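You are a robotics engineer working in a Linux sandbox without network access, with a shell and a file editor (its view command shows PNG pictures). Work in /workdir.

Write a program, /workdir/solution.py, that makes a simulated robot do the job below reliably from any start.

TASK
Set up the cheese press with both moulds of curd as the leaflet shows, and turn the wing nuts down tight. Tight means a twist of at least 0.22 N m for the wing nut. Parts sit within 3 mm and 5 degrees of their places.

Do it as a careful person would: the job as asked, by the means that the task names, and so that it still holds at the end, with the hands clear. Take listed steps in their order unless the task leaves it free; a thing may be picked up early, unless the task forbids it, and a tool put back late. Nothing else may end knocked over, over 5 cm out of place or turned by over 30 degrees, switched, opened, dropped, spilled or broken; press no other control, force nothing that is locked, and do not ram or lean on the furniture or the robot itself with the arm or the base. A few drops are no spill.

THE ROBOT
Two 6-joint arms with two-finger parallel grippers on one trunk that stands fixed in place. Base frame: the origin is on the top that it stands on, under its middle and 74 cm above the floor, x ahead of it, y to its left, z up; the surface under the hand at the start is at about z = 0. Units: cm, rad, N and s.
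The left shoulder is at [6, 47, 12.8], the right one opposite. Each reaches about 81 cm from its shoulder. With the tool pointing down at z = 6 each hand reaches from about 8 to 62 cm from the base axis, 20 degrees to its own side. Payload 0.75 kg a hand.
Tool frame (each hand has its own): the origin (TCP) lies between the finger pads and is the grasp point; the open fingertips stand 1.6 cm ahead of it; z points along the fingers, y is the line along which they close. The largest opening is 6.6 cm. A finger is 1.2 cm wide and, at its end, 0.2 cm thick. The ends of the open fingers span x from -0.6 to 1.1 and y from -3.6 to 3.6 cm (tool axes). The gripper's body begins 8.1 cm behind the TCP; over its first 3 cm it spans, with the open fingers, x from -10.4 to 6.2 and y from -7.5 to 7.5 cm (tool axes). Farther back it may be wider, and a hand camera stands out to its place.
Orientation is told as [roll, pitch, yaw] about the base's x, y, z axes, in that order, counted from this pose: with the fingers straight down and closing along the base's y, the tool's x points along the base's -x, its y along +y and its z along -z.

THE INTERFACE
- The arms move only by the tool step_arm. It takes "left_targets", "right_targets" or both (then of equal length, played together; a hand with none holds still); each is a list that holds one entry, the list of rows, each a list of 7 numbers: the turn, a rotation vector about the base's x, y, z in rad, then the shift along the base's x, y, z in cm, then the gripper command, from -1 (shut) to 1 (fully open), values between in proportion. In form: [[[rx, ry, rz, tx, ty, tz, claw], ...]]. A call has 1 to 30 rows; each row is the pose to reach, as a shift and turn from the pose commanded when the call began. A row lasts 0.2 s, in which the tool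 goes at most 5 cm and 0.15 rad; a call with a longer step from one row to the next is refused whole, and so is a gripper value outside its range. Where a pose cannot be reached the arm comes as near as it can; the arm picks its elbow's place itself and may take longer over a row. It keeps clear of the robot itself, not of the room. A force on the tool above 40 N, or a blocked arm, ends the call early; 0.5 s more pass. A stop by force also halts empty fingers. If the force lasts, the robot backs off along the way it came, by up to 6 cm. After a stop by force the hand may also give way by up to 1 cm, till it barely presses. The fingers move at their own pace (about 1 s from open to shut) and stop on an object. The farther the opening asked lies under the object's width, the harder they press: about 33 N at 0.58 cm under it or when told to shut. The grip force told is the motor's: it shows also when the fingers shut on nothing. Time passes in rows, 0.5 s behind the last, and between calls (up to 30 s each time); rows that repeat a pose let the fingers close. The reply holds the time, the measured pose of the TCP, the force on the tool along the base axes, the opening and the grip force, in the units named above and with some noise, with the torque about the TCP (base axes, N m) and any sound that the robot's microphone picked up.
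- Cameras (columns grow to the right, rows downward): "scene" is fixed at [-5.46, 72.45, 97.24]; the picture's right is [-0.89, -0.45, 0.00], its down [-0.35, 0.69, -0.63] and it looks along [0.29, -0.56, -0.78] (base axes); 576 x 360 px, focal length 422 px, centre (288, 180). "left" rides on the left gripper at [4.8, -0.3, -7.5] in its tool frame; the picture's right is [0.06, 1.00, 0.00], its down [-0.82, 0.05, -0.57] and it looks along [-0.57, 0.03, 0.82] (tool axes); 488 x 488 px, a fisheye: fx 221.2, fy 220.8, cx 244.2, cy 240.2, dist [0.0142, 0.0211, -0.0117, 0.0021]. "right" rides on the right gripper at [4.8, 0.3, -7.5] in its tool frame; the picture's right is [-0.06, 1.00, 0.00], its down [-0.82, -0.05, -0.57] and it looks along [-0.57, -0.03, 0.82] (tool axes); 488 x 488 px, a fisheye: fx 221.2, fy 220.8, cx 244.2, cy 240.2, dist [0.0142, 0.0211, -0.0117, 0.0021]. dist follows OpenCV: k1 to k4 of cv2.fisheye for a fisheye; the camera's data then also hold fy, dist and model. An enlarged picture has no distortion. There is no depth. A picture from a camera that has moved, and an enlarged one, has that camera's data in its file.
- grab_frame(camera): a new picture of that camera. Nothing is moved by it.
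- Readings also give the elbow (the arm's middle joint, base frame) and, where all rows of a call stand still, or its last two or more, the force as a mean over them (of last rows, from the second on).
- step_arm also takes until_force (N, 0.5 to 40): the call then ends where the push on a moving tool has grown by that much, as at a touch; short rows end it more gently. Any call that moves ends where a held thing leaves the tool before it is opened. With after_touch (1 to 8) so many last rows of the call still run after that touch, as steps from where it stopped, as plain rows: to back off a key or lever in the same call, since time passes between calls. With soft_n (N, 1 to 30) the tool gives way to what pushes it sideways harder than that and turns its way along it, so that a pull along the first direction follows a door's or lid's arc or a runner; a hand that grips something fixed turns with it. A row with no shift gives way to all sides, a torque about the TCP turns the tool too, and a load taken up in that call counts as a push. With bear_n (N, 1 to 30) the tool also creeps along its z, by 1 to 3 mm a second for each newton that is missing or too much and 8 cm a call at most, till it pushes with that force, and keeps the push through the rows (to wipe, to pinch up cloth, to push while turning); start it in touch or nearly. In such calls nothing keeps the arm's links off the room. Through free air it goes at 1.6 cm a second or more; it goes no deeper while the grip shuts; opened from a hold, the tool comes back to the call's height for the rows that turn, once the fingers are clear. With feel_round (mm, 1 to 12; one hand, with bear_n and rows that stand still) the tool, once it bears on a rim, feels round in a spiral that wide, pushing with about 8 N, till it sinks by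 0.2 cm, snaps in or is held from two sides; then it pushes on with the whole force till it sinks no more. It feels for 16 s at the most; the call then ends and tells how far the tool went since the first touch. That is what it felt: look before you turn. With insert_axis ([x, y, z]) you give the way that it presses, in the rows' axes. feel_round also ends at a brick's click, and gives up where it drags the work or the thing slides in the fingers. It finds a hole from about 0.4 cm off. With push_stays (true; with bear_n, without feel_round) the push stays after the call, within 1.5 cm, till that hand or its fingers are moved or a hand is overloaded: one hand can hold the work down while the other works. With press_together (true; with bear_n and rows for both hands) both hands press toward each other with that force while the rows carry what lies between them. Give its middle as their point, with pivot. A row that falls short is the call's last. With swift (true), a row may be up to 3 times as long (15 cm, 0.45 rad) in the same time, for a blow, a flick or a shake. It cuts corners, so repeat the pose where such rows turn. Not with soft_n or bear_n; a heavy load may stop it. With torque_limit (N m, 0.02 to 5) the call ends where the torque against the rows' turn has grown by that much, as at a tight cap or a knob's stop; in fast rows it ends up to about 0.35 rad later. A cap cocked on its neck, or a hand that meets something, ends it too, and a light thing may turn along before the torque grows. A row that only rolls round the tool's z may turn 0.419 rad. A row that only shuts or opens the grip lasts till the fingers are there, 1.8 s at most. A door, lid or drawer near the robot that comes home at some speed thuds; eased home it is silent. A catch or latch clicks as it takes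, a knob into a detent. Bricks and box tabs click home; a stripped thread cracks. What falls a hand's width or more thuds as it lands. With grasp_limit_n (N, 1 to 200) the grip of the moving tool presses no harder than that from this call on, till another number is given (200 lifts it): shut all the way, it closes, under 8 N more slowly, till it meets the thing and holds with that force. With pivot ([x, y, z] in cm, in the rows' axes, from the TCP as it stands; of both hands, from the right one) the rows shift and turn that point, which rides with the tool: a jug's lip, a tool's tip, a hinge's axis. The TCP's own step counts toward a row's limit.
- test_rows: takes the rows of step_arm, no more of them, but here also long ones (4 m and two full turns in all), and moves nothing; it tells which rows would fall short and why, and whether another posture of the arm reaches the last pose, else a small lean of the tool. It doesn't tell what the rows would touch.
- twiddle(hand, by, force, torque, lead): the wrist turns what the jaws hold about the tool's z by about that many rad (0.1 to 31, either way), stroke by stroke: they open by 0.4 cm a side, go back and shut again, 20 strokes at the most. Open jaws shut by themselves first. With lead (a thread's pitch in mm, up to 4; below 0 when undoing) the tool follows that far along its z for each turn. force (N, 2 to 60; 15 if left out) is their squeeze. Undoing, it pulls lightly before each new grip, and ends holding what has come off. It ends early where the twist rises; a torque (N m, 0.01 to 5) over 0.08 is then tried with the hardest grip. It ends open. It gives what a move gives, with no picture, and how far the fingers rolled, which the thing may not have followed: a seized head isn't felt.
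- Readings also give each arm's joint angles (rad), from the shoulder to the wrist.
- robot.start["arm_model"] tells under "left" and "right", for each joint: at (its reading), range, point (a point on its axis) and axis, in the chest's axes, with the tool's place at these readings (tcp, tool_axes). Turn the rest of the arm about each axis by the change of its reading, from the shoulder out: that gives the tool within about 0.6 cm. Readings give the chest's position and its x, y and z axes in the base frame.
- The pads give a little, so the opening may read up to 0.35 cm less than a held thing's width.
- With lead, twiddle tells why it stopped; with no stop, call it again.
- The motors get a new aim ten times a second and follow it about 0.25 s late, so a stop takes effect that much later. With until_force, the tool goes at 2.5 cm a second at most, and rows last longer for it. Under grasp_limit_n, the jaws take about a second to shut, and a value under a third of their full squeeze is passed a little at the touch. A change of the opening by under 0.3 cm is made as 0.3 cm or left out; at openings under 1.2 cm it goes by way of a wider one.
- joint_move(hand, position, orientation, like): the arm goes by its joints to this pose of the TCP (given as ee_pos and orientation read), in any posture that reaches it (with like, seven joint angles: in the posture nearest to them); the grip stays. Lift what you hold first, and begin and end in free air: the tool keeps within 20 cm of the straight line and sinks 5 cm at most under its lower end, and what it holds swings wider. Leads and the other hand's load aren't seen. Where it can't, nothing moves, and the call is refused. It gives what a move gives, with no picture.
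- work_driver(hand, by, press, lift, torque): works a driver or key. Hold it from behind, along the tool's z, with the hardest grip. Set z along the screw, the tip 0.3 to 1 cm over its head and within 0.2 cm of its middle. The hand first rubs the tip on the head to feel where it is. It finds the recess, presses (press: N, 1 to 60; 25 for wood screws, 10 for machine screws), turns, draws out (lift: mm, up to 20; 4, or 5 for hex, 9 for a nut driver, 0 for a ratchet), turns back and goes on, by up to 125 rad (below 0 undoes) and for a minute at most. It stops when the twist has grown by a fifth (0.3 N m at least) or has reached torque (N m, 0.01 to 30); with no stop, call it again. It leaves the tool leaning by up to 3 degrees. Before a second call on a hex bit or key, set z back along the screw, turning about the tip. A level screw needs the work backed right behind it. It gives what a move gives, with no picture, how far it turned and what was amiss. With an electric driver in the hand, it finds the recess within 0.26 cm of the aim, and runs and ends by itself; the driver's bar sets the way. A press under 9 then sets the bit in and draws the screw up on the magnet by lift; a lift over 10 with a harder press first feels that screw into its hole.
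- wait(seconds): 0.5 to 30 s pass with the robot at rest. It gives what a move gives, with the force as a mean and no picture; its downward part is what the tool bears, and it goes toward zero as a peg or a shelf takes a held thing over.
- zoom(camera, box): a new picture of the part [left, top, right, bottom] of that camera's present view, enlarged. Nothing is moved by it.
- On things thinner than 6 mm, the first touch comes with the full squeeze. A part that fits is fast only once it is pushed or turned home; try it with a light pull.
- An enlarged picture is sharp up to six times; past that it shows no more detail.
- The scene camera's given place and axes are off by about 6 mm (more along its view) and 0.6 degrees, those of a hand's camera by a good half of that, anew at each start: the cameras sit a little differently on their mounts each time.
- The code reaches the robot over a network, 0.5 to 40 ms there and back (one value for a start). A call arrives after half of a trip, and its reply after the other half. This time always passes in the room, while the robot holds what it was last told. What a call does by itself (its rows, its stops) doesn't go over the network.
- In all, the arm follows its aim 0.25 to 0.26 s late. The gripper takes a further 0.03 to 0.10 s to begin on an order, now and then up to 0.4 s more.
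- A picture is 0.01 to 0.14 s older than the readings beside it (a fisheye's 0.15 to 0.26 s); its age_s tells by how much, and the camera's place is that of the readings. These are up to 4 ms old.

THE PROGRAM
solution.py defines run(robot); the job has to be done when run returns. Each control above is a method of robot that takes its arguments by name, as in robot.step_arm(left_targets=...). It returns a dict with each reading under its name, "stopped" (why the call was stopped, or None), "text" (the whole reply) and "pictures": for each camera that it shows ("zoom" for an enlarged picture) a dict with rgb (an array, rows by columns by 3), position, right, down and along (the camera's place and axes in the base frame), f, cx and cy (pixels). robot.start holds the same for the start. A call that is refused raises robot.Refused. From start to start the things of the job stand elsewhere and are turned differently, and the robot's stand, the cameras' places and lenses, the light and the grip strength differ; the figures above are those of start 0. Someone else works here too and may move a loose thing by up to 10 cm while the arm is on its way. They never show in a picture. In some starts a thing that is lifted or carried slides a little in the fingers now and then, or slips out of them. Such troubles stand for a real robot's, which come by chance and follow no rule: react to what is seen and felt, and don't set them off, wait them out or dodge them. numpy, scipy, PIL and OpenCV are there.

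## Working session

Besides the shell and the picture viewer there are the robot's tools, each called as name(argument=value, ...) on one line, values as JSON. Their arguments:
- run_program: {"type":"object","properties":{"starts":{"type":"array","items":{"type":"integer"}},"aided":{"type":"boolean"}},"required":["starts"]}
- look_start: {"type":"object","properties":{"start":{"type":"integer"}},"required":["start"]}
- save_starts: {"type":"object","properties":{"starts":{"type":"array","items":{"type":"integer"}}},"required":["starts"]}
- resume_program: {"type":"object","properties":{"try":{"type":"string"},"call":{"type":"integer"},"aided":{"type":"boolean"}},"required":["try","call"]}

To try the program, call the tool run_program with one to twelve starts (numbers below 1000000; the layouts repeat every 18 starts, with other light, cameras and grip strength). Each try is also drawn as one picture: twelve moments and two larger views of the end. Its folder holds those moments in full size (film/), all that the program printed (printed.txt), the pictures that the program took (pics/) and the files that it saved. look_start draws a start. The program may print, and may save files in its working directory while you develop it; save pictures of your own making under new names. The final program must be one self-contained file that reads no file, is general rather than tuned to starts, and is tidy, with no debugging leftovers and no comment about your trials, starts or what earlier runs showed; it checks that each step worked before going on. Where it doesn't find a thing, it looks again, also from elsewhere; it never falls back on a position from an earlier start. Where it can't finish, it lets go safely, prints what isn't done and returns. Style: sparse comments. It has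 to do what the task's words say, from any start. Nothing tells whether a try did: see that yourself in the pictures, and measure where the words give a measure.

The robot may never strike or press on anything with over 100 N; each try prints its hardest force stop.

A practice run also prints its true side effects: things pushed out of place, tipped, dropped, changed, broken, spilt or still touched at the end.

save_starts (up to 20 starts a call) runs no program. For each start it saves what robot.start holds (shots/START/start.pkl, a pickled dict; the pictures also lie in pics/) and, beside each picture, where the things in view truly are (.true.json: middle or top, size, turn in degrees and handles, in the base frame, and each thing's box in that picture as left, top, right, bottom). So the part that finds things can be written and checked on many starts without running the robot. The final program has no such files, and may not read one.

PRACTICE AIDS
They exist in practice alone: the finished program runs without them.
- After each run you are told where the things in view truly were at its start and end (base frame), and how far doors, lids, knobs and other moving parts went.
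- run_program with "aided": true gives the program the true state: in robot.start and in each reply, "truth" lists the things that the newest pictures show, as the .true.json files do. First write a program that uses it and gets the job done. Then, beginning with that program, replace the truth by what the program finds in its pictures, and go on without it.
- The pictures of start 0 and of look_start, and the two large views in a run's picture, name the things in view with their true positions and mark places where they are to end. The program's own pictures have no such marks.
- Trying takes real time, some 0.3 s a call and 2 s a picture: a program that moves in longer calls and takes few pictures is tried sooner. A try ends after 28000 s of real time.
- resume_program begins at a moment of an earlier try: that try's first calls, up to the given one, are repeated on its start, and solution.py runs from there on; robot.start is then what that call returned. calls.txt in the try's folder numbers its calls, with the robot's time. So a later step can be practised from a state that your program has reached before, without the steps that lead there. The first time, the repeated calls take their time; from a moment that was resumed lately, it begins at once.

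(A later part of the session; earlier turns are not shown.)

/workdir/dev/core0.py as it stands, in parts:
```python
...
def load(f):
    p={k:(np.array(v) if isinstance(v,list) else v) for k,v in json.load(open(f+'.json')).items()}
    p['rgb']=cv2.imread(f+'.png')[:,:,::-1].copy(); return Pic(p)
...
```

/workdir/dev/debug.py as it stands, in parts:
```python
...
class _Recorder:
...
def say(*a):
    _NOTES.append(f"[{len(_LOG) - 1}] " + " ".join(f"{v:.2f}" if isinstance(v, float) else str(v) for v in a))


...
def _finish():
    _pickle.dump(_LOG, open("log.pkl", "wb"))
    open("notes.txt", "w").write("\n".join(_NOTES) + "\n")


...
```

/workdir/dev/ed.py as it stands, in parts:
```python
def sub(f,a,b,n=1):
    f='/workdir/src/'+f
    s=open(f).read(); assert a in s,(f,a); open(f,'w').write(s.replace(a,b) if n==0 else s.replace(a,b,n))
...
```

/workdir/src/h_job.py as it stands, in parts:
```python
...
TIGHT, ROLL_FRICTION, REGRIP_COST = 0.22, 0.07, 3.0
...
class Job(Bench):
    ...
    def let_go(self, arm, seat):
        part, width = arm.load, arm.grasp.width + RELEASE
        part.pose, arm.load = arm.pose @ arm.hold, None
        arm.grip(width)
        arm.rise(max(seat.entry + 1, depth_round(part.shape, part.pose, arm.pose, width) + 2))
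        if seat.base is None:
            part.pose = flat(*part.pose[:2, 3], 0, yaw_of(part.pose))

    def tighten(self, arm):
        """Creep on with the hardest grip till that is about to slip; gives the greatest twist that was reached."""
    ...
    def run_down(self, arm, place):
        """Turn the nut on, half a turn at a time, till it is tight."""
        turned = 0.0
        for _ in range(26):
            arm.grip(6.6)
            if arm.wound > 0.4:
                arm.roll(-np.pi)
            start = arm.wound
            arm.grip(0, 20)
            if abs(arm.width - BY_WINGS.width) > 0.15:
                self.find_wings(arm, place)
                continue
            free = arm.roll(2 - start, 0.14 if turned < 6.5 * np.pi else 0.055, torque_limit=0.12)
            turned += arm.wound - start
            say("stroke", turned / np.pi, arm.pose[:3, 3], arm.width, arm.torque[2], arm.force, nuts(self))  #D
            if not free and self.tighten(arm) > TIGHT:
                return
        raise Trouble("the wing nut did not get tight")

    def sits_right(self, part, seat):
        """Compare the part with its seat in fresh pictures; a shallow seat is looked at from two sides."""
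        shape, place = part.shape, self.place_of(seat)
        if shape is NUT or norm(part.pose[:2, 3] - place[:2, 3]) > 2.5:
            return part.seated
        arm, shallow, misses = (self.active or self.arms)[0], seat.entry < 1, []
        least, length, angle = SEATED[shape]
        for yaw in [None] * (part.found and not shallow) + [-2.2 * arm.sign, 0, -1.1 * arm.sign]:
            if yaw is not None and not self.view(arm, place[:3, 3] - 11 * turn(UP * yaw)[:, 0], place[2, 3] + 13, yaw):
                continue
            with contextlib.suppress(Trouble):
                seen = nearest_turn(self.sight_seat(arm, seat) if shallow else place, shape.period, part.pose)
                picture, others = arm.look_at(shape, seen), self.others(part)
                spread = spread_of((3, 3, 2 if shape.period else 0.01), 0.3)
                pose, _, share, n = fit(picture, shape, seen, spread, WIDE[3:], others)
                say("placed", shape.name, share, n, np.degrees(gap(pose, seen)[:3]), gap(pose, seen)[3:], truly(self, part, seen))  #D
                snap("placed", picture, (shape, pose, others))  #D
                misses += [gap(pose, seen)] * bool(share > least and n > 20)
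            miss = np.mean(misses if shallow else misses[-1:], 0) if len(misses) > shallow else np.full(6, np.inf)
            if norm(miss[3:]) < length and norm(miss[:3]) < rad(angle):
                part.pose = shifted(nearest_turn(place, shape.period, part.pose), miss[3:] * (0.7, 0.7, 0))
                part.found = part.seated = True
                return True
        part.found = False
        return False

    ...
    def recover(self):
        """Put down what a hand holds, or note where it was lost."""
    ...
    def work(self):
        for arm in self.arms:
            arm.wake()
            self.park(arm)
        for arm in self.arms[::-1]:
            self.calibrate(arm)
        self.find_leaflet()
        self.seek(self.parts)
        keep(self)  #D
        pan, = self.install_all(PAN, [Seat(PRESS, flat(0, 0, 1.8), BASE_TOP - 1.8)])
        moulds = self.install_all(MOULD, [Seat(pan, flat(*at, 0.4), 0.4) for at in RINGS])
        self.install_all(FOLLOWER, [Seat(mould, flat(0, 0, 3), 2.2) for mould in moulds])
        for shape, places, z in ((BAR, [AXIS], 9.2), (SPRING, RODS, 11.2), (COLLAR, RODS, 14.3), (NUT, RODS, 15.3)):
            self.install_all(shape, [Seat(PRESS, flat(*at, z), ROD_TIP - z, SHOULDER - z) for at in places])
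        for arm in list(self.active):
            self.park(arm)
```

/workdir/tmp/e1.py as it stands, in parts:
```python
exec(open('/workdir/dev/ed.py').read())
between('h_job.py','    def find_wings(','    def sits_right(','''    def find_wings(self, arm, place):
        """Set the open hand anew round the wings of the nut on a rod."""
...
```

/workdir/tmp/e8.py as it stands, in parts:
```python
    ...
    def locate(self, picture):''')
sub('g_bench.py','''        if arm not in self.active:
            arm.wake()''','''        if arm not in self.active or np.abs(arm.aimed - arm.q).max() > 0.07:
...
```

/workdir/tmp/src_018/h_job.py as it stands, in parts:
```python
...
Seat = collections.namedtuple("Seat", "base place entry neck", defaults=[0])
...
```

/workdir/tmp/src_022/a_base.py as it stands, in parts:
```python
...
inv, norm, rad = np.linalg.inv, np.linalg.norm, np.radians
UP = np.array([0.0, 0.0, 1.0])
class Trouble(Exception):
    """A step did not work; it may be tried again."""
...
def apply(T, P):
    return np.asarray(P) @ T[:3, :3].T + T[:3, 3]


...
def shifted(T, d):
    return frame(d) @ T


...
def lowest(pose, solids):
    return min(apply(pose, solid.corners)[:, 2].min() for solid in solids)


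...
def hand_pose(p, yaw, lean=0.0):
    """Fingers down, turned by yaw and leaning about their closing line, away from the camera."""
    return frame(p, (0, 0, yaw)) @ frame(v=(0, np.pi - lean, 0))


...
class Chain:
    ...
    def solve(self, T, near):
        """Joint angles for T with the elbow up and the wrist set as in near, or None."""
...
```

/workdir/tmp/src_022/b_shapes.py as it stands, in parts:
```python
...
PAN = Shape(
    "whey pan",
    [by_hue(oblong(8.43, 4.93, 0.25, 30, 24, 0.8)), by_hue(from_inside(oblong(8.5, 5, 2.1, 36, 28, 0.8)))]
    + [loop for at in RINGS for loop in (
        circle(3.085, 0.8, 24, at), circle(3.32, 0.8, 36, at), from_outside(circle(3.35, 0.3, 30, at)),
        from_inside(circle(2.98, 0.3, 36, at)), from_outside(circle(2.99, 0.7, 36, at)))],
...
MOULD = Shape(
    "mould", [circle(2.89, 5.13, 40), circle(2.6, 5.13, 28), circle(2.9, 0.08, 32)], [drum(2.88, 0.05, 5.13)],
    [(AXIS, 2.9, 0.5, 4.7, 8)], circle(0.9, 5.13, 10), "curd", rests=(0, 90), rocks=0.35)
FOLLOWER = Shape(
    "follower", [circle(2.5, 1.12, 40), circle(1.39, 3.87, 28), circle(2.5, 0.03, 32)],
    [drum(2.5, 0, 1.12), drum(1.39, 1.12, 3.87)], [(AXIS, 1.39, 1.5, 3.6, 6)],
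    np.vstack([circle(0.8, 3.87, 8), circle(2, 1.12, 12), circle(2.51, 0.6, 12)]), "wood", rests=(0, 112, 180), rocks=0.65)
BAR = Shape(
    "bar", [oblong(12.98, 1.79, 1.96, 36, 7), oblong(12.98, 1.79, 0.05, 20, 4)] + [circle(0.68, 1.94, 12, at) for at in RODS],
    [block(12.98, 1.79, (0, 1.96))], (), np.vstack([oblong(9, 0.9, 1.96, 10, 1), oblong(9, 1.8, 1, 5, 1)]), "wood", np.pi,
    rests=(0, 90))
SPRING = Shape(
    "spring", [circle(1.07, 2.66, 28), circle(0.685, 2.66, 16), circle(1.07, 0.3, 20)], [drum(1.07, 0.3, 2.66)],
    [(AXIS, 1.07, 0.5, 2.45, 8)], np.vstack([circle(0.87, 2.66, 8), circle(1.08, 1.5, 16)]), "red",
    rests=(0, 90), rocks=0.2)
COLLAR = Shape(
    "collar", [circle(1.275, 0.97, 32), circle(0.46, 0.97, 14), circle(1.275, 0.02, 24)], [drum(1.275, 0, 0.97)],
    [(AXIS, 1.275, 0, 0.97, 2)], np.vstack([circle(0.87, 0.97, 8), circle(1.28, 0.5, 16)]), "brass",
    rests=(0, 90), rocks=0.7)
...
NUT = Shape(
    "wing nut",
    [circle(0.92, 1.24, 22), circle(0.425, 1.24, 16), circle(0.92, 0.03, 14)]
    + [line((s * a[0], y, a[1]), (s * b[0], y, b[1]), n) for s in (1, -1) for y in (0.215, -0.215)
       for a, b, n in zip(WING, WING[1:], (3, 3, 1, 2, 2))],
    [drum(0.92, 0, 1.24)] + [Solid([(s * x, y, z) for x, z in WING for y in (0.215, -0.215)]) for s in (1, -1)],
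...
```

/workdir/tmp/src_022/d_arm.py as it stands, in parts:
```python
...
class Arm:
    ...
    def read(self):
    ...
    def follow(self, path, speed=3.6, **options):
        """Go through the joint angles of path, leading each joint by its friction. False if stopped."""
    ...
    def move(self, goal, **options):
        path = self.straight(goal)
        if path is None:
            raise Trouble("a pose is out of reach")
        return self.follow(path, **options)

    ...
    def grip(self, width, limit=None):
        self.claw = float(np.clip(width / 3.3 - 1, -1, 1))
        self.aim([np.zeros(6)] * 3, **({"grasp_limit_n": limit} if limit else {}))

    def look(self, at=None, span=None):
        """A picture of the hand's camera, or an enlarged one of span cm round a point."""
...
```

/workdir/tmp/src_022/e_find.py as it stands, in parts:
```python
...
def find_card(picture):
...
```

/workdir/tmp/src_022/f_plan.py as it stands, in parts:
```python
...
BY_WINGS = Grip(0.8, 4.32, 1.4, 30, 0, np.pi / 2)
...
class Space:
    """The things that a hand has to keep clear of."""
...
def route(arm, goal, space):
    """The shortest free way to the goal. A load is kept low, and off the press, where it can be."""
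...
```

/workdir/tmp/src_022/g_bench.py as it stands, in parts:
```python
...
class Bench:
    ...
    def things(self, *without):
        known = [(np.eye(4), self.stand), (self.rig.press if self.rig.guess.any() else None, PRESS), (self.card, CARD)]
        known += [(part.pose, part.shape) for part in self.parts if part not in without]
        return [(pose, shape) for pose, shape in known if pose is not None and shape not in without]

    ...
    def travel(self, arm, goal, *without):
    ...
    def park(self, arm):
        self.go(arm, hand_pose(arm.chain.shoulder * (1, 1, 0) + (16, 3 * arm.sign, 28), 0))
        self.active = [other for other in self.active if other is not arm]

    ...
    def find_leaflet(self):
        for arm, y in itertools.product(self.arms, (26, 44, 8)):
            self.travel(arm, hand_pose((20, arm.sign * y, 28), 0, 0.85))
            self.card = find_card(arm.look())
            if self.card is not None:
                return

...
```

View /workdir/runs/022_start138/film.png

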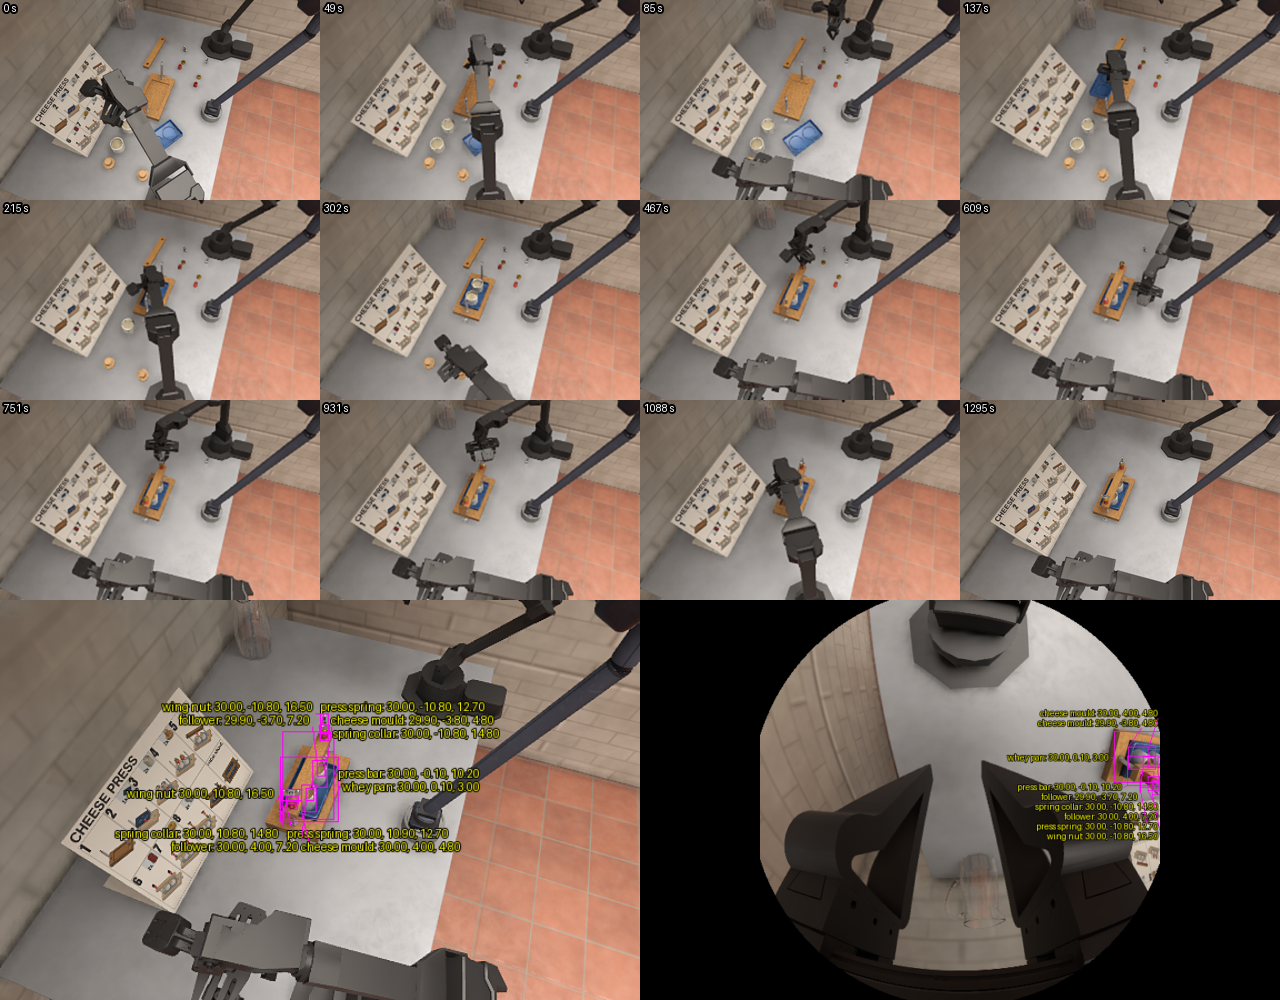

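```bash
cd /workdir && sed -n '/plan wing nut/,$p' runs/022_start138/notes.txt | grep -v -E "settle|  down" | cut -c1-170 | head -130
```

```text
[531] plan wing nut right 0.96 4.32 lean 0.00 0.00  [ 25.13 -37.17   2.46]
[537] confirm wing nut [ 25.1  -37.2    1.41] 124.17 0.56 0.67 0.76 true [24.7, -37.2, 1.3] y-56 t0
[542] take [-0.06 -0.01 -0.11]
[545] hold wing nut 4.30 0.79 77 [ 0.15 -0.61 -0.06] [-0.03 -0.05 -0.22]
[550] hold wing nut 4.30 0.86 77 [0.07 0.91 0.1 ] [ 0.   -0.    0.02]
[551] seat press 0.88 141 [-0.02 -0.04 -0.05]
[552]  close 0.94 35 [-0.08  0.03  0.04]
[555]   sink [ 0.05 -0.05  1.38] [0.4 0.1 1.2] [-0.22  0.76  0.    1.14  0.    0.  ] [29.8, -10.9, 17.7] 90 0
[556]   sink [ 0.03 -0.08  1.05] [-2.5 -1.6  3.7] [-0.41  3.04  0.    1.67  0.    0.  ] [29.8, -11.0, 17.4] 90 0
[557]   sink [ 0.04 -0.09  1.05] [-1.8 -2.8  6.4] [-0.41  9.62  0.    1.67  0.    0.  ] [29.8, -11.0, 17.4] 90 0
[558]   sink [ 0.04 -0.09  1.05] [-2.9 -2.8 11. ] [-0.41 17.65  0.    1.67  0.    0.  ] [29.8, -10.9, 17.4] 90 0
[560] first 2.80 [ 0.05 -0.    0.61] [-0.8 -0.8  9.2] [-0.01  0.12  0.1 ]  [30.0, -10.8, 17.2] 180 0
[563] pull 0.00 [  1.5   3.3 -11.6] 4.27 [30.0, -10.8, 17.2] 180 0
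[568] stroke 0.74 [ 30.53 -10.76  18.08] 4.29 0.05 [-0.1 -2.2  0.8] [30.0, -10.8, 17.1] 47 0
[572] stroke 1.73 [ 30.48 -10.66  18.18] 1.78 0.01 [-0.3 -0.8  1.9] [30.0, -10.8, 17.1] -87 0
[574]   creep 2.005 0.009 1.74 0.03 [30.0, -10.8, 17.1] -88 0
[575]   creep 2.033 0.011 1.74 0.07 [30.0, -10.8, 17.1] -89 0
[576]   creep 2.068 0.006 1.74 0.04 [30.0, -10.8, 17.1] -91 0
[577]   creep 2.103 0.001 1.74 0.08 [30.0, -10.8, 17.1] -93 0
[578]   creep 2.124 0.011 1.74 0.07 [30.0, -10.8, 17.1] -95 0
[579]   creep 2.162 0.002 1.74 0.05 [30.0, -10.8, 17.1] -97 0
[580]   creep 2.196 -0.001 1.74 0.07 [30.0, -10.8, 17.1] -99 0
[581]   creep 2.221 0.004 1.74 0.05 [30.0, -10.8, 17.1] -100 0
[582]   creep 2.251 0.003 1.74 0.08 [30.0, -10.8, 17.1] -102 0
[583]   creep 2.285 -0.001 1.74 0.11 [30.0, -10.8, 17.1] -104 0
[584]   creep 2.309 0.006 1.74 0.09 [30.0, -10.8, 17.1] -105 0
[585]   creep 2.339 0.005 1.74 0.07 [30.0, -10.8, 17.1] -107 0
[586]   creep 2.372 0.003 1.74 0.06 [30.0, -10.8, 17.1] -108 0
[587]   creep 2.400 0.004 1.74 0.09 [30.0, -10.8, 17.1] -110 0
[588]   creep 2.435 -0.000 1.74 0.08 [30.0, -10.8, 17.1] -112 0
[589]   creep 2.464 0.000 1.74 0.10 [30.0, -10.8, 17.1] -114 0
[590]   creep 2.496 -0.002 1.74 0.07 [30.0, -10.8, 17.1] -115 0
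[591]   creep 2.524 0.000 1.74 0.09 [30.0, -10.8, 17.0] -117 0
[597] wings 0.78 [ 30.45 -10.74  15.99] -60.31
[603] stroke 2.89 [ 30.33 -10.56  18.36] 4.32 0.10 [0.6 1.4 1.5] [30.0, -10.8, 17.0] 37 0
[607] stroke 3.89 [ 30.35 -10.6   18.32] 4.32 0.09 [ 1.4  2.7 -0.3] [30.0, -10.8, 16.9] -143 0
[611] stroke 4.89 [ 30.37 -10.63  18.29] 4.32 0.03 [1.1 2.5 2.9] [30.0, -10.8, 16.9] 37 0
[615] stroke 5.88 [ 30.32 -10.59  18.4 ] 4.32 0.09 [ 1.1  3.4 -0.1] [30.0, -10.8, 16.8] -142 0
[619] stroke 6.88 [ 30.33 -10.58  18.31] 4.32 0.09 [1.5 3.5 0.8] [30.0, -10.8, 16.7] 38 0
[625] stroke 7.87 [ 30.34 -10.58  18.33] 4.32 0.11 [2.4 5.  0.2] [30.0, -10.8, 16.7] -141 0
[631] stroke 8.87 [ 30.32 -10.6   18.33] 4.32 0.09 [-0.3  0.8 -1.2] [30.0, -10.8, 16.6] 39 0
[637] stroke 9.86 [ 30.3  -10.54  18.37] 4.32 0.10 [1.4 3.1 0.2] [30.0, -10.8, 16.5] -141 0
[642] stroke 10.64 [ 30.74 -11.06  18.43] 0.62 0.05 [1.8 1.  1.4] [30.0, -10.8, 16.5] 140 0
[644]   creep 1.309 0.014 0.00 0.03 [30.0, -10.8, 16.5] 140 0
[645]   creep 1.349 0.003 0.00 0.06 [30.0, -10.8, 16.5] 140 0
[646]   creep 1.375 0.007 0.00 0.05 [30.0, -10.8, 16.5] 140 0
[647]   creep 1.403 0.009 0.00 0.06 [30.0, -10.8, 16.5] 140 0
[648]   creep 1.442 -0.000 0.00 0.03 [30.0, -10.8, 16.5] 140 0
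[649]   creep 1.471 0.001 0.00 0.09 [30.0, -10.8, 16.5] 140 0
[650]   creep 1.503 -0.001 0.00 0.04 [30.0, -10.8, 16.5] 140 0
[651]   creep 1.523 0.010 0.00 0.02 [30.0, -10.8, 16.5] 140 0
[652]   creep 1.560 0.002 0.00 0.02 [30.0, -10.8, 16.5] 140 0
[653]   creep 1.593 -0.001 0.00 0.00 [30.0, -10.8, 16.5] 140 0
[654]   creep 1.623 -0.001 0.00 0.03 [30.0, -10.8, 16.5] 140 0
[655]   creep 1.651 0.001 0.00 0.06 [30.0, -10.8, 16.5] 140 0
[656]   creep 1.681 0.001 0.00 0.04 [30.0, -10.8, 16.5] 140 0
[657]   creep 1.710 0.002 0.00 0.04 [30.0, -10.8, 16.5] 140 0
[658]   creep 1.744 -0.001 0.00 0.04 [30.0, -10.8, 16.5] 140 0
[659]   creep 1.775 -0.003 0.00 0.03 [30.0, -10.8, 16.5] 140 0
[660]   creep 1.805 -0.003 0.00 0.04 [30.0, -10.8, 16.5] 140 0
[661]   creep 1.829 0.003 0.00 0.04 [30.0, -10.8, 16.5] 140 0
[667] wings 0.82 [ 30.46 -10.75  15.47] -84.57
[672] stroke 10.78 [ 30.7  -10.62  17.16] 4.30 -0.26 [0.6 0.3 0.6] [30.0, -10.8, 16.5] 105 0
[674]   creep 0.803 0.026 4.30 0.23 [30.0, -10.8, 16.5] 104 0
[675]   creep 0.829 0.030 4.30 0.29 [30.0, -10.8, 16.5] 103 0
[676]   creep 0.859 0.030 4.30 0.30 [30.0, -10.8, 16.5] 102 0
[677]   creep 0.885 0.034 4.30 0.35 [30.0, -10.8, 16.5] 101 0
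[678]   creep 0.918 0.031 4.30 0.35 [30.0, -10.8, 16.5] 100 0
[679]   creep 0.951 0.028 4.30 0.42 [30.0, -10.8, 16.5] 100 0
[682] plan wing nut right 6.64 1.84 lean 10.00 10.00 relay [15.  0.] [ 10.84 -32.41   1.86]
[687] confirm wing nut [ 10.67 -32.83   1.08] 79.08 0.54 0.67 0.75 true [10.1, -32.8, 1.3] y-100 t0
[694] take [-0.02  0.06  0.02]
[697] hold wing nut 1.78 0.78 73 [-0.23  0.33  0.31] [ 0.18 -0.04 -0.33]
[701] hold wing nut 1.78 0.78 73 [-0.7  -0.04 -0.69] [ 0.01  0.01 -0.02]
[704] entry 0 [-0.08  0.14 -0.35] [-0.12 -0.27  0.2 ] [ 0.  -3.   4.5]
[708] plan wing nut left 1.23 4.32 lean 0.00 0.00  [14.85 -0.39  2.46]
[717] confirm wing nut [14.76 -0.02  1.21] 89.31 0.62 0.65 0.73 true [14.3, -0.3, 1.3] y-91 t0
[722] take [-0.    0.02 -0.01]
[726] hold wing nut 4.30 0.66 77 [-0.26  0.1  -0.32] [ 0.03  0.04 -0.11]
[729] hold wing nut 4.30 0.83 78 [-0.1  -0.2   0.12] [ 0.03  0.01 -0.06]
[730] seat press 0.91 85 [-0.09 -0.    0.08]
[731]  close 0.95 42 [ 0.06  0.04 -0.05]
[736]   sink [ 0.07 -0.06  1.26] [-0.4  0.7 -0.1] [0.   0.   0.   0.   1.72 0.  ] [30.1, 10.9, 17.6] 15 1 [30.0, -10.8, 16.5] 100 0
[737]   sink [-0.02 -0.13  0.92] [-0.9 -0.3  4.1] [0.   1.3  0.   0.   2.63 0.  ] [30.0, 10.8, 17.2] 15 0 [30.0, -10.8, 16.5] 100 0
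[738]   sink [-0.02 -0.13  0.91] [-0.4 -0.8  7.3] [0.   9.2  0.   0.   2.71 0.  ] [30.0, 10.8, 17.2] 14 0 [30.0, -10.8, 16.5] 100 0
[739]   sink [-0.03 -0.13  0.9 ] [-3.   2.2  9.8] [ 0.   13.33  0.    0.    1.38  0.  ] [30.0, 10.8, 17.2] 14 0 [30.0, -10.8, 16.5] 100 0
[741] first -2.80 [ 0.01 -0.11  0.71] [-2.1  1.4  7.2] [ 0.05 -0.11  0.07]  [30.0, 10.8, 17.1] 56 0 [30.0, -10.8, 16.5] 100 0
[744] pull -0.00 [ 3.7 -7.7 -8.5] 4.30 [30.0, 10.8, 17.1] 56 0 [30.0, -10.8, 16.5] 100 0
[749] stroke 0.74 [30.32 10.93 18.22] 4.30 0.04 [ 1.1 -2.8  0.1] [30.0, 10.8, 17.1] -78 0 [30.0, -10.8, 16.5] 100 0
[753] stroke 1.74 [30.23 10.92 18.24] 4.30 0.05 [-0.8 -2.   0.1] [30.0, 10.8, 17.0] 102 0 [30.0, -10.8, 16.5] 100 0
[757] stroke 2.74 [30.25 10.93 18.25] 4.30 0.06 [-0.9 -0.8  0.3] [30.0, 10.8, 17.0] -78 0 [30.0, -10.8, 16.5] 100 0
[761] stroke 3.73 [30.25 10.91 18.24] 4.30 0.08 [-1.5  0.   0.3] [30.0, 10.8, 16.9] 103 0 [30.0, -10.8, 16.5] 100 0
[765] stroke 4.73 [30.35 10.93 18.27] 4.30 0.04 [ 0.8 -2.9  1.3] [30.0, 10.8, 16.8] -77 0 [30.0, -10.8, 16.5] 100 0
[769] stroke 5.73 [30.32 10.94 18.26] 4.30 0.05 [-0.3 -0.4  0.5] [30.0, 10.8, 16.8] 104 0 [30.0, -10.8, 16.5] 100 0
[773] stroke 6.73 [30.26 10.92 18.3 ] 4.30 0.11 [-1.7  0.4  1.1] [30.0, 10.8, 16.7] -76 0 [30.0, -10.8, 16.5] 100 0
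[779] stroke 7.72 [30.33 10.93 18.28] 4.30 0.06 [ 1.8 -2.1 -0.4] [30.0, 10.8, 16.7] 105 0 [30.0, -10.8, 16.5] 100 0
[785] stroke 8.71 [30.24 10.91 18.27] 4.30 0.10 [-1.5 -1.5  0.8] [30.0, 10.8, 16.6] -76 0 [30.0, -10.8, 16.5] 100 0
[791] stroke 9.72 [30.31 10.92 18.28] 4.30 0.05 [-0.9  0.2  0.3] [30.0, 10.8, 16.5] 104 0 [30.0, -10.8, 16.5] 100 0
[795] stroke 10.18 [30.4  10.81 18.31] 4.32 -0.18 [ 0.2 -1.3  2.4] [30.0, 10.8, 16.5] 20 0 [30.0, -10.8, 16.5] 100 0
[797]   creep -0.321 -0.027 4.30 0.33 [30.0, 10.8, 16.5] 19 0 [30.0, -10.8, 16.5] 100 0
[798]   creep -0.353 -0.025 4.30 0.32 [30.0, 10.8, 16.5] 19 0 [30.0, -10.8, 16.5] 100 0
[799]   creep -0.380 -0.027 4.30 0.37 [30.0, 10.8, 16.5] 18 0 [30.0, -10.8, 16.5] 100 0
[800]   creep -0.410 -0.028 4.29 0.31 [30.0, 10.8, 16.5] 18 0 [30.0, -10.8, 16.5] 100 0
[801]   creep -0.449 -0.019 4.29 0.24 [30.0, 10.8, 16.5] 18 0 [30.0, -10.8, 16.5] 100 0
```

```bash
cd /workdir && cat > tmp/e2.py <<'E'
exec(open('/workdir/dev/ed.py').read())
sub('h_job.py','''            if not free and self.tighten(arm) > TIGHT:''','''            if not free and arm.width > BY_WINGS.width - 0.15 and self.tighten(arm) > TIGHT:''')
sub('h_job.py','''        for arm in list(self.active):
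            self.park(arm)
''','''
    def wind_up(self):
        """Let go, take the hands clear and tell what is left to do."""
        with contextlib.suppress(Trouble):
            self.recover()
        for arm in list(self.active):
            with contextlib.suppress(Trouble):
                if arm.load:
                    arm.move(shifted(arm.pose, -UP * lowest(arm.pose @ arm.hold, arm.load.shape.solids)), speed=0.4, until_force=8)
                    self.let_go(arm, Seat(None, None))
            with contextlib.suppress(Trouble):
                self.park(arm)
        undone = collections.Counter(part.shape.name for part in self.parts if not part.seated)
        print("Not in place: " + ", ".join(f"{n} x {name}" for name, n in undone.items()) if undone
              else "The press is set up and both wing nuts are tight.")
''')
sub('g_bench.py','''            self.travel(arm, hand_pose((20, arm.sign * y, 28), 0, 0.85))
            self.card = find_card(arm.look())
''','''            with contextlib.suppress(Trouble):
                self.travel(arm, hand_pose((20, arm.sign * y, 28), 0, 0.85))
                self.card = find_card(arm.look())
''')
E
python tmp/e2.py
cat > dev/main.py <<'E'


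def run(robot):
    job = Job(_Recorder(robot))
    try:
        job.work()
    except Trouble as t:
        print("TROUBLE", t)
        say("TROUBLE", t)
    finally:
        try:
            job.wind_up()
        finally:
            _finish()
E
cat > dev/main_drop.py <<'E'


class DropJob(Job):
    """Practice only: opens the fingers somewhere on the way, to try the recovery."""
    def go(self, arm, goal, *without):
        part = arm.load
        if part is not None and id(part) not in self.tried:
            self.tried.add(id(part))
            if self.random.random() < self.CHANCE[part.shape]:
                q = arm.solve(goal, margin=0.03)
                space = Space(self.things(*without) + [(o.pose, self.GLOVE) for o in self.arms if o is not arm])
                legs = route(arm, q, space)
                stop = self.random.integers(1, sum(map(len, legs)) + 1)
                for leg in legs:
                    if stop > 0:
                        arm.follow(leg[:stop], 2.4)
                    stop -= len(leg)
                say("DROP", part.shape.name, (arm.pose @ arm.hold)[:3, 3], apply(inv(self.rig.press) @ arm.pose, arm.hold[:3, 3]))
                arm.grip(min(6.6, arm.width + 1.0))
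                arm.grip(0)
                raise Trouble("dropped")
        super().go(arm, goal, *without)


def run(robot):
    job = DropJob(_Recorder(robot))
    job.tried, job.random = set(), np.random.default_rng(int(robot.start["pictures"]["left"]["rgb"].sum()))
    job.CHANCE = {PAN: 0.4, MOULD: 0.3, FOLLOWER: 0.4, BAR: 0.5, SPRING: 0.6, COLLAR: 0.6, NUT: 0.7}
    try:
        job.work()
    except Trouble as t:
        print("TROUBLE", t)
        say("TROUBLE", t)
    finally:
        try:
            job.wind_up()
        finally:
            _finish()
E
cat build.sh; cat > dev/sounds.py <<'E'
import sys,pickle,glob,collections
for d in sorted(glob.glob(f'/workdir/runs/{sys.argv[1]}*')):
    L=pickle.load(open(d+'/log.pkl','rb'))
    print(d.split('/')[-1],[(e[0],str(v)[:40]) for e in L for k,v in e[3].items() if 'sound' in k and v],[(e[0],e[3]['stopped'][:34]) for e in L if e[3].get('stopped') and 'torque' not in e[3]['stopped']])
E
python dev/sounds.py 022; ./build.sh dev/main_drop.py
```

```text
#!/bin/bash
cd /workdir && cat src/*.py dev/debug.py ${1:-dev/main.py} > solution.py && python -c "exec(open('solution.py').read())" && wc -l solution.py
022_start138 [] [(572, 'stopped in row 24 (right hand): th'), (642, 'stopped in row 18 (right hand): th')]
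022_start139 [] [(564, 'stopped in row 13 (right hand): th')]
022_start140 [] [(407, 'stopped in row 5 (right hand): the'), (565, 'stopped in row 9 (right hand): the')]
022_start141 [] []
022_start142 [] []
022_start143 [] [(166, 'stopped in row 11 (left hand): the')]
1931 solution.py
```

run_program(starts=[144,145,146,147,148,149], aided=true)

```text
start 144: the program ran to its end; ended at 1366 s after 737 calls; force stops 0; side effects: none; picture: runs/023_start144/film.png
truly, at the start (base frame, cm): whey pan middle [8.5, 16.8, 1.2], turned -119.0 degrees; press bar middle [39.6, -27.9, 1.0], turned -117.0 degrees; cheese mould middle [40.9, 9.5, 2.6], turned -82.0 degrees; follower middle [32.0, 40.7, 2.0], turned -88.0 degrees; press spring middle [15.0, -23.0, 1.5], turned -104.0 degrees; spring collar middle [7.4, -18.5, 0.5], turned -107.0 degrees; cheese mould middle [26.7, 29.3, 2.6], turned -77.0 degrees; follower middle [21.6, 46.3, 2.0], turned -92.0 degrees; press spring middle [24.3, -23.1, 1.5], turned -100.0 degrees; spring collar middle [25.7, -32.0, 0.5], turned -130.0 degrees; wing nut middle [14.4, -35.8, 1.3], turned -85.0 degrees; wing nut middle [20.9, -42.4, 1.3], turned -88.0 degrees; leaflet middle [50.7, 38.3, 13.3], turned -96.0 degrees; water jug middle [63.0, -50.0, 10.5], turned -75.0 degrees
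truly, at the end (base frame, cm): whey pan middle [24.9, 0.1, 3.0], turned -90.0 degrees; press bar middle [25.0, 0.0, 10.5], turned -90.0 degrees; cheese mould middle [24.9, -3.7, 4.8], turned -45.0 degrees; follower middle [24.9, -3.6, 7.2], turned -119.0 degrees; press spring middle [25.0, -10.8, 12.3], turned -117.0 degrees; spring collar middle [7.4, -18.5, 0.5], turned -107.0 degrees; cheese mould middle [24.9, 4.1, 4.8], turned -3.0 degrees; follower middle [24.8, 4.1, 7.2], turned -137.0 degrees; press spring middle [20.5, -17.8, 1.1], turned 38.0 degrees; spring collar middle [25.7, -32.0, 0.5], turned -130.0 degrees; wing nut middle [14.4, -35.8, 1.3], turned -85.0 degrees; wing nut middle [20.9, -42.4, 1.3], turned -88.0 degrees; leaflet middle [50.7, 38.3, 13.3], turned -96.0 degrees
TROUBLE the spring could not be put in its place
Not in place: 1 x spring, 2 x collar, 2 x wing nut

start 145: the program ran to its end; ended at 534 s after 392 calls; force stops 0; side effects: none; picture: runs/023_start145/film.png
truly, at the start (base frame, cm): whey pan middle [21.5, 34.7, 1.2], turned -99.0 degrees; press bar middle [49.8, -10.4, 1.0], turned -114.0 degrees; cheese mould middle [36.6, 30.7, 2.6], turned -59.0 degrees; follower middle [35.8, 48.9, 2.0], turned -103.0 degrees; press spring middle [19.6, -5.5, 1.5], turned -84.0 degrees; spring collar middle [15.6, -14.9, 0.5], turned -77.0 degrees; cheese mould middle [39.7, 40.3, 2.6], turned -62.0 degrees; follower middle [23.6, 49.1, 2.0], turned -98.0 degrees; press spring middle [17.8, 0.7, 1.5], turned -89.0 degrees; spring collar middle [24.7, -18.8, 0.5], turned -103.0 degrees; wing nut middle [14.1, -29.2, 1.3], turned -72.0 degrees; wing nut middle [17.8, -22.3, 1.3], turned -71.0 degrees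; leaflet middle [55.8, 48.0, 13.3], turned -92.0 degrees
truly, at the end (base frame, cm): whey pan middle [30.1, 10.1, 3.0], turned 90.0 degrees; press bar middle [15.0, 6.1, 1.8], turned -87.0 degrees; cheese mould middle [30.0, 14.0, 4.8], turned 13.0 degrees; follower middle [30.1, 6.3, 7.2], turned -141.0 degrees; press spring middle [19.6, -5.5, 1.5], turned -84.0 degrees; spring collar middle [15.6, -14.9, 0.5], turned -77.0 degrees; cheese mould middle [30.1, 6.2, 4.8], turned -31.0 degrees; follower middle [30.0, 14.0, 7.2], turned -52.0 degrees; press spring middle [17.8, 0.7, 1.5], turned -89.0 degrees; spring collar middle [24.7, -18.8, 0.5], turned -103.0 degrees; wing nut middle [14.1, -29.2, 1.3], turned -72.0 degrees; wing nut middle [17.8, -22.3, 1.3], turned -71.0 degrees; leaflet middle [55.8, 48.0, 13.3], turned -92.0 degrees
TROUBLE the bar could not be put in its place
Not in place: 1 x bar, 2 x spring, 2 x collar, 2 x wing nut

start 146: the program ran to its end; ended at 2197 s after 1134 calls; force stops 0; side effects: none; picture: runs/023_start146/film.png
truly, at the start (base frame, cm): whey pan middle [17.1, 27.6, 1.2], turned -116.0 degrees; press bar middle [39.3, -34.5, 1.0], turned -99.0 degrees; cheese mould middle [44.0, 10.8, 2.6], turned -103.0 degrees; follower middle [45.3, 38.1, 2.0], turned -64.0 degrees; press spring middle [19.0, -12.1, 1.5], turned -76.0 degrees; spring collar middle [20.8, -26.8, 0.5], turned -108.0 degrees; cheese mould middle [45.0, 27.4, 2.6], turned -101.0 degrees; follower middle [36.6, 43.3, 2.0], turned -69.0 degrees; press spring middle [25.9, -17.1, 1.5], turned -70.0 degrees; spring collar middle [26.8, -28.3, 0.5], turned -64.0 degrees; wing nut middle [13.4, -36.3, 1.3], turned -89.0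 degrees; wing nut middle [31.0, -39.9, 1.3], turned -69.0 degrees; leaflet middle [62.4, 16.9, 13.3], turned -93.0 degrees; water jug middle [68.0, -50.0, 10.5], turned -75.0 degrees
truly, at the end (base frame, cm): whey pan middle [29.9, 0.0, 3.0], turned -90.0 degrees; press bar middle [30.0, 0.0, 10.2], turned -90.0 degrees; cheese mould middle [29.8, -3.8, 4.8], turned -177.0 degrees; follower middle [30.0, 4.0, 7.2], turned -84.0 degrees; press spring middle [29.9, 10.7, 12.7], turned -106.0 degrees; spring collar middle [30.0, 10.9, 14.8], turned 179.0 degrees; cheese mould middle [29.9, 4.0, 4.8], turned -42.0 degrees; follower middle [29.8, -3.8, 7.2], turned -145.0 degrees; press spring middle [30.0, -10.8, 12.7], turned 98.0 degrees; spring collar middle [30.0, -10.7, 14.8], turned -17.0 degrees; wing nut middle [17.7, -4.9, 0.8], turned -118.0 degrees; wing nut middle [30.0, -10.8, 16.5], turned 107.0 degrees
TROUBLE the wing nut could not be put in its place
Not in place: 1 x wing nut

start 147: the program ran to its end; ended at 846 s after 502 calls; force stops 0; side effects: none; picture: runs/023_start147/film.png
truly, at the start (base frame, cm): whey pan middle [12.7, 18.2, 1.2], turned -124.0 degrees; press bar middle [36.9, -30.2, 1.0], turned -118.0 degrees; cheese mould middle [34.8, 18.0, 2.6], turned -89.0 degrees; follower middle [26.0, 32.6, 2.0], turned -93.0 degrees; press spring middle [18.6, -24.4, 1.5], turned -95.0 degrees; spring collar middle [19.1, -28.9, 0.5], turned -81.0 degrees; cheese mould middle [26.7, 22.1, 2.6], turned -107.0 degrees; follower middle [34.7, 31.5, 2.0], turned -54.0 degrees; press spring middle [23.5, -22.1, 1.5], turned -70.0 degrees; spring collar middle [23.7, -29.6, 0.5], turned -83.0 degrees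; wing nut middle [4.9, -32.8, 1.3], turned -60.0 degrees; wing nut middle [20.6, -41.7, 1.3], turned -66.0 degrees; leaflet middle [54.8, 31.1, 13.3], turned -94.0 degrees; water jug middle [63.0, -50.0, 10.5], turned -75.0 degrees
truly, at the end (base frame, cm): whey pan middle [24.9, 0.1, 3.0], turned -90.0 degrees; press bar middle [36.9, -30.2, 1.0], turned -118.0 degrees; cheese mould middle [24.8, -3.9, 4.8], turned -44.0 degrees; follower middle [27.8, 0.6, 4.9], turned 159.0 degrees; press spring middle [18.6, -24.4, 1.5], turned -95.0 degrees; spring collar middle [19.1, -28.9, 0.5], turned -81.0 degrees; cheese mould middle [24.8, 4.0, 4.8], turned -17.0 degrees; follower middle [24.8, 4.0, 7.2], turned -83.0 degrees; press spring middle [23.5, -22.1, 1.5], turned -70.0 degrees; spring collar middle [23.7, -29.6, 0.5], turned -83.0 degrees; wing nut middle [4.9, -32.8, 1.3], turned -60.0 degrees; wing nut middle [20.6, -41.7, 1.3], turned -66.0 degrees; leaflet middle [54.8, 31.1, 13.3], turned -94.0 degrees
TROUBLE the follower could not be put in its place
Not in place: 1 x bar, 1 x follower, 2 x spring, 2 x collar, 2 x wing nut

start 148: the program ran to its end; ended at 1289 s after 665 calls; force stops 4, the hardest at 48 N; side effects: none; picture: runs/023_start148/film.png
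truly, at the start (base frame, cm): whey pan middle [21.4, 22.6, 1.2], turned -84.0 degrees; press bar middle [36.4, -33.2, 1.0], turned -79.0 degrees; cheese mould middle [32.2, 16.1, 2.6], turned -91.0 degrees; follower middle [31.8, 33.9, 2.0], turned -83.0 degrees; press spring middle [8.9, -22.1, 1.5], turned -69.0 degrees; spring collar middle [18.2, -32.3, 0.5], turned -71.0 degrees; cheese mould middle [32.0, 25.0, 2.6], turned -90.0 degrees; follower middle [21.8, 39.2, 2.0], turned -93.0 degrees; press spring middle [21.0, -25.2, 1.5], turned -120.0 degrees; spring collar middle [29.1, -31.4, 0.5], turned -79.0 degrees; wing nut middle [9.3, -30.9, 1.3], turned -76.0 degrees; wing nut middle [23.2, -43.4, 1.3], turned -76.0 degrees; leaflet middle [48.4, 31.5, 13.3], turned -96.0 degrees; water jug middle [63.0, -55.0, 10.5], turned -75.0 degrees
truly, at the end (base frame, cm): whey pan middle [25.0, -5.1, 3.0], turned -90.0 degrees; press bar middle [36.4, -33.2, 1.0], turned -79.0 degrees; cheese mould middle [53.8, 11.5, 3.2], turned 23.0 degrees; follower middle [25.2, -1.6, 4.2], turned -76.0 degrees; press spring middle [8.9, -22.1, 1.5], turned -69.0 degrees; spring collar middle [18.2, -32.3, 0.5], turned -71.0 degrees; cheese mould middle [25.0, -9.1, 4.8], turned -76.0 degrees; follower middle [21.8, 39.2, 2.0], turned -93.0 degrees; press spring middle [21.0, -25.2, 1.5], turned -120.0 degrees; spring collar middle [29.1, -31.4, 0.5], turned -79.0 degrees; wing nut middle [9.3, -30.9, 1.3], turned -76.0 degrees; wing nut middle [23.2, -43.4, 1.3], turned -76.0 degrees; leaflet middle [48.4, 31.5, 13.3], turned -96.0 degrees
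TROUBLE the follower could not be put in its place
Not in place: 1 x bar, 2 x follower, 2 x spring, 2 x collar, 2 x wing nut

start 149: the program ran to its end; ended at 1478 s after 925 calls; force stops 0; side effects: none; picture: runs/023_start149/film.png
truly, at the start (base frame, cm): whey pan middle [15.1, 19.6, 1.2], turned -52.0 degrees; press bar middle [41.0, -23.7, 1.0], turned -102.0 degrees; cheese mould middle [36.3, 22.1, 2.6], turned -92.0 degrees; follower middle [35.6, 43.0, 2.0], turned -95.0 degrees; press spring middle [19.6, -24.7, 1.5], turned -122.0 degrees; spring collar middle [26.9, -33.6, 0.5], turned -71.0 degrees; cheese mould middle [33.4, 31.4, 2.6], turned -89.0 degrees; follower middle [27.2, 39.6, 2.0], turned -62.0 degrees; press spring middle [24.4, -23.2, 1.5], turned -72.0 degrees; spring collar middle [30.6, -27.4, 0.5], turned -116.0 degrees; wing nut middle [20.9, -41.8, 1.3], turned -110.0 degrees; wing nut middle [34.2, -42.6, 1.3], turned -74.0 degrees; leaflet middle [58.8, 30.2, 13.3], turned -106.0 degrees; water jug middle [68.0, -50.0, 10.5], turned -75.0 degrees
truly, at the end (base frame, cm): whey pan middle [29.9, 0.1, 3.0], turned -90.0 degrees; press bar middle [30.0, 0.0, 10.2], turned -90.0 degrees; cheese mould middle [29.9, -3.9, 4.8], turned -154.0 degrees; follower middle [29.9, -4.0, 7.2], turned 176.0 degrees; press spring middle [30.0, 10.7, 12.7], turned -64.0 degrees; spring collar middle [30.0, -10.8, 14.8], turned -160.0 degrees; cheese mould middle [29.9, 4.0, 4.8], turned 17.0 degrees; follower middle [29.8, 4.0, 7.2], turned -102.0 degrees; press spring middle [30.0, -10.8, 12.7], turned 14.0 degrees; spring collar middle [29.9, 10.8, 14.8], turned -112.0 degrees; wing nut middle [30.0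, 10.8, 16.5], turned 9.0 degrees; wing nut middle [30.0, -10.8, 16.5], turned 100.0 degrees
The press is set up and both wing nuts are tight.
```

```bash
cd /workdir && cat > dev/after.sh <<'E'
#!/bin/bash
# after.sh RUN FROM TO
awk -v a=$2 -v b=$3 '{n=substr($1,2)+0; if(n>=a&&n<=b) print}' /workdir/runs/$1/notes.txt | grep -v -E "^\[[0-9]+\] +(settle|down|sight|fingers|sink|creep|stroke|confirm\?|close)" | cut -c1-175
E
chmod +x dev/after.sh; for s in 144 145 146 147 148 149; do echo == $s; grep -E "DROP|trouble|TROUBLE" runs/023_start$s/notes.txt | grep -v "trouble dropped" | sed 's/ trouble//' | uniq -c -f1| cut -c5-120; done
```

```text
== 144
  1 [284] DROP bar [33.83 -5.1  16.75] [ 5.44  8.38 16.75]
  1 [369] DROP spring [ 26.1  -10.89  19.88] [11.18  0.62 19.88]
 17 [390] the spring is not where it was
  1 [736] TROUBLE the spring could not be put in its place
== 145
  1 [268] DROP follower [35.78 48.62  5.64] [38.13 -6.1   5.64]
  1 [360] DROP bar [12.98  6.58 17.4 ] [-3.66 17.16 17.4 ]
 13 [367] no hand can bring the bar to its place
  1 [391] TROUBLE the bar could not be put in its place
== 146
  1 [111] DROP whey pan [14.52 23.96 17.3 ] [-24.02 -16.28  17.3 ]
  1 [145] the press was not seen clearly
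  1 [394] DROP bar [ 40.08 -11.39  17.63] [11.32  9.28 17.63]
  1 [454] DROP spring [ 29.25 -16.89  13.06] [16.83 -1.55 13.06]
  1 [675] DROP wing nut [ 36.99 -32.51   7.91] [32.44  6.19  7.91]
  1 [803] DROP wing nut [15.61 -4.17  2.56] [  4.11 -15.19   2.56]
  4 [889] no hand can bring the wing nut to its place
  1 [965] the wing nut is not where it was
  8 [1008] no hand can bring the wing nut to its place
  1 [1133] TROUBLE the wing nut could not be put in its place
== 147
  1 [366] DROP follower [26.96 -1.88 10.38] [-1.88 -2.31 10.38]
  3 [381] the follower is not where it was
  1 [408] no hand can bring the follower to its place
  4 [422] the follower is not where it was
  1 [456] no hand can bring the follower to its place
  4 [468] the follower is not where it was
  1 [499] TROUBLE the follower could not be put in its place
== 148
  1 [199] DROP mould [32.97  4.42 11.77] [-9.83  7.94 11.77]
  1 [231] the mould does not lie well in the fingers
  5 [255] the mould is not where it was
  3 [416] the follower is not where it was
  1 [496] no hand can bring the follower to its place
  1 [511] the follower slipped out of the fingers
  1 [528] the follower is not where it was
  1 [544] no hand can bring the follower to its place
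  1 [559] the follower slipped out of the fingers
  2 [579] the follower is not where it was
  1 [614] no hand can bring the follower to its place
  1 [647] the follower slipped out of the fingers
  1 [664] the follower is not where it was
  1 [664] TROUBLE the follower could not be put in its place
== 149
  1 [173] DROP mould [30.16 -3.35 10.81] [ 3.39  0.45 10.81]
  1 [201] DROP follower [26.33 31.02  8.97] [-31.    -3.17   8.97]
  1 [339] DROP bar [42.52 -6.11  8.95] [ 6.23 12.79  8.95]
  1 [404] DROP spring [ 25.28 -22.49   8.4 ] [22.5  -4.56  8.4 ]
  1 [524] DROP collar [ 35.88 -20.04  16.37] [20.12  6.06 16.37]
  1 [588] DROP collar [15.11 -4.58  8.47] [  4.53 -14.61   8.47]
  1 [766] DROP wing nut [ 19.88 -40.08   8.29] [ 40.06 -10.07   8.29]
```

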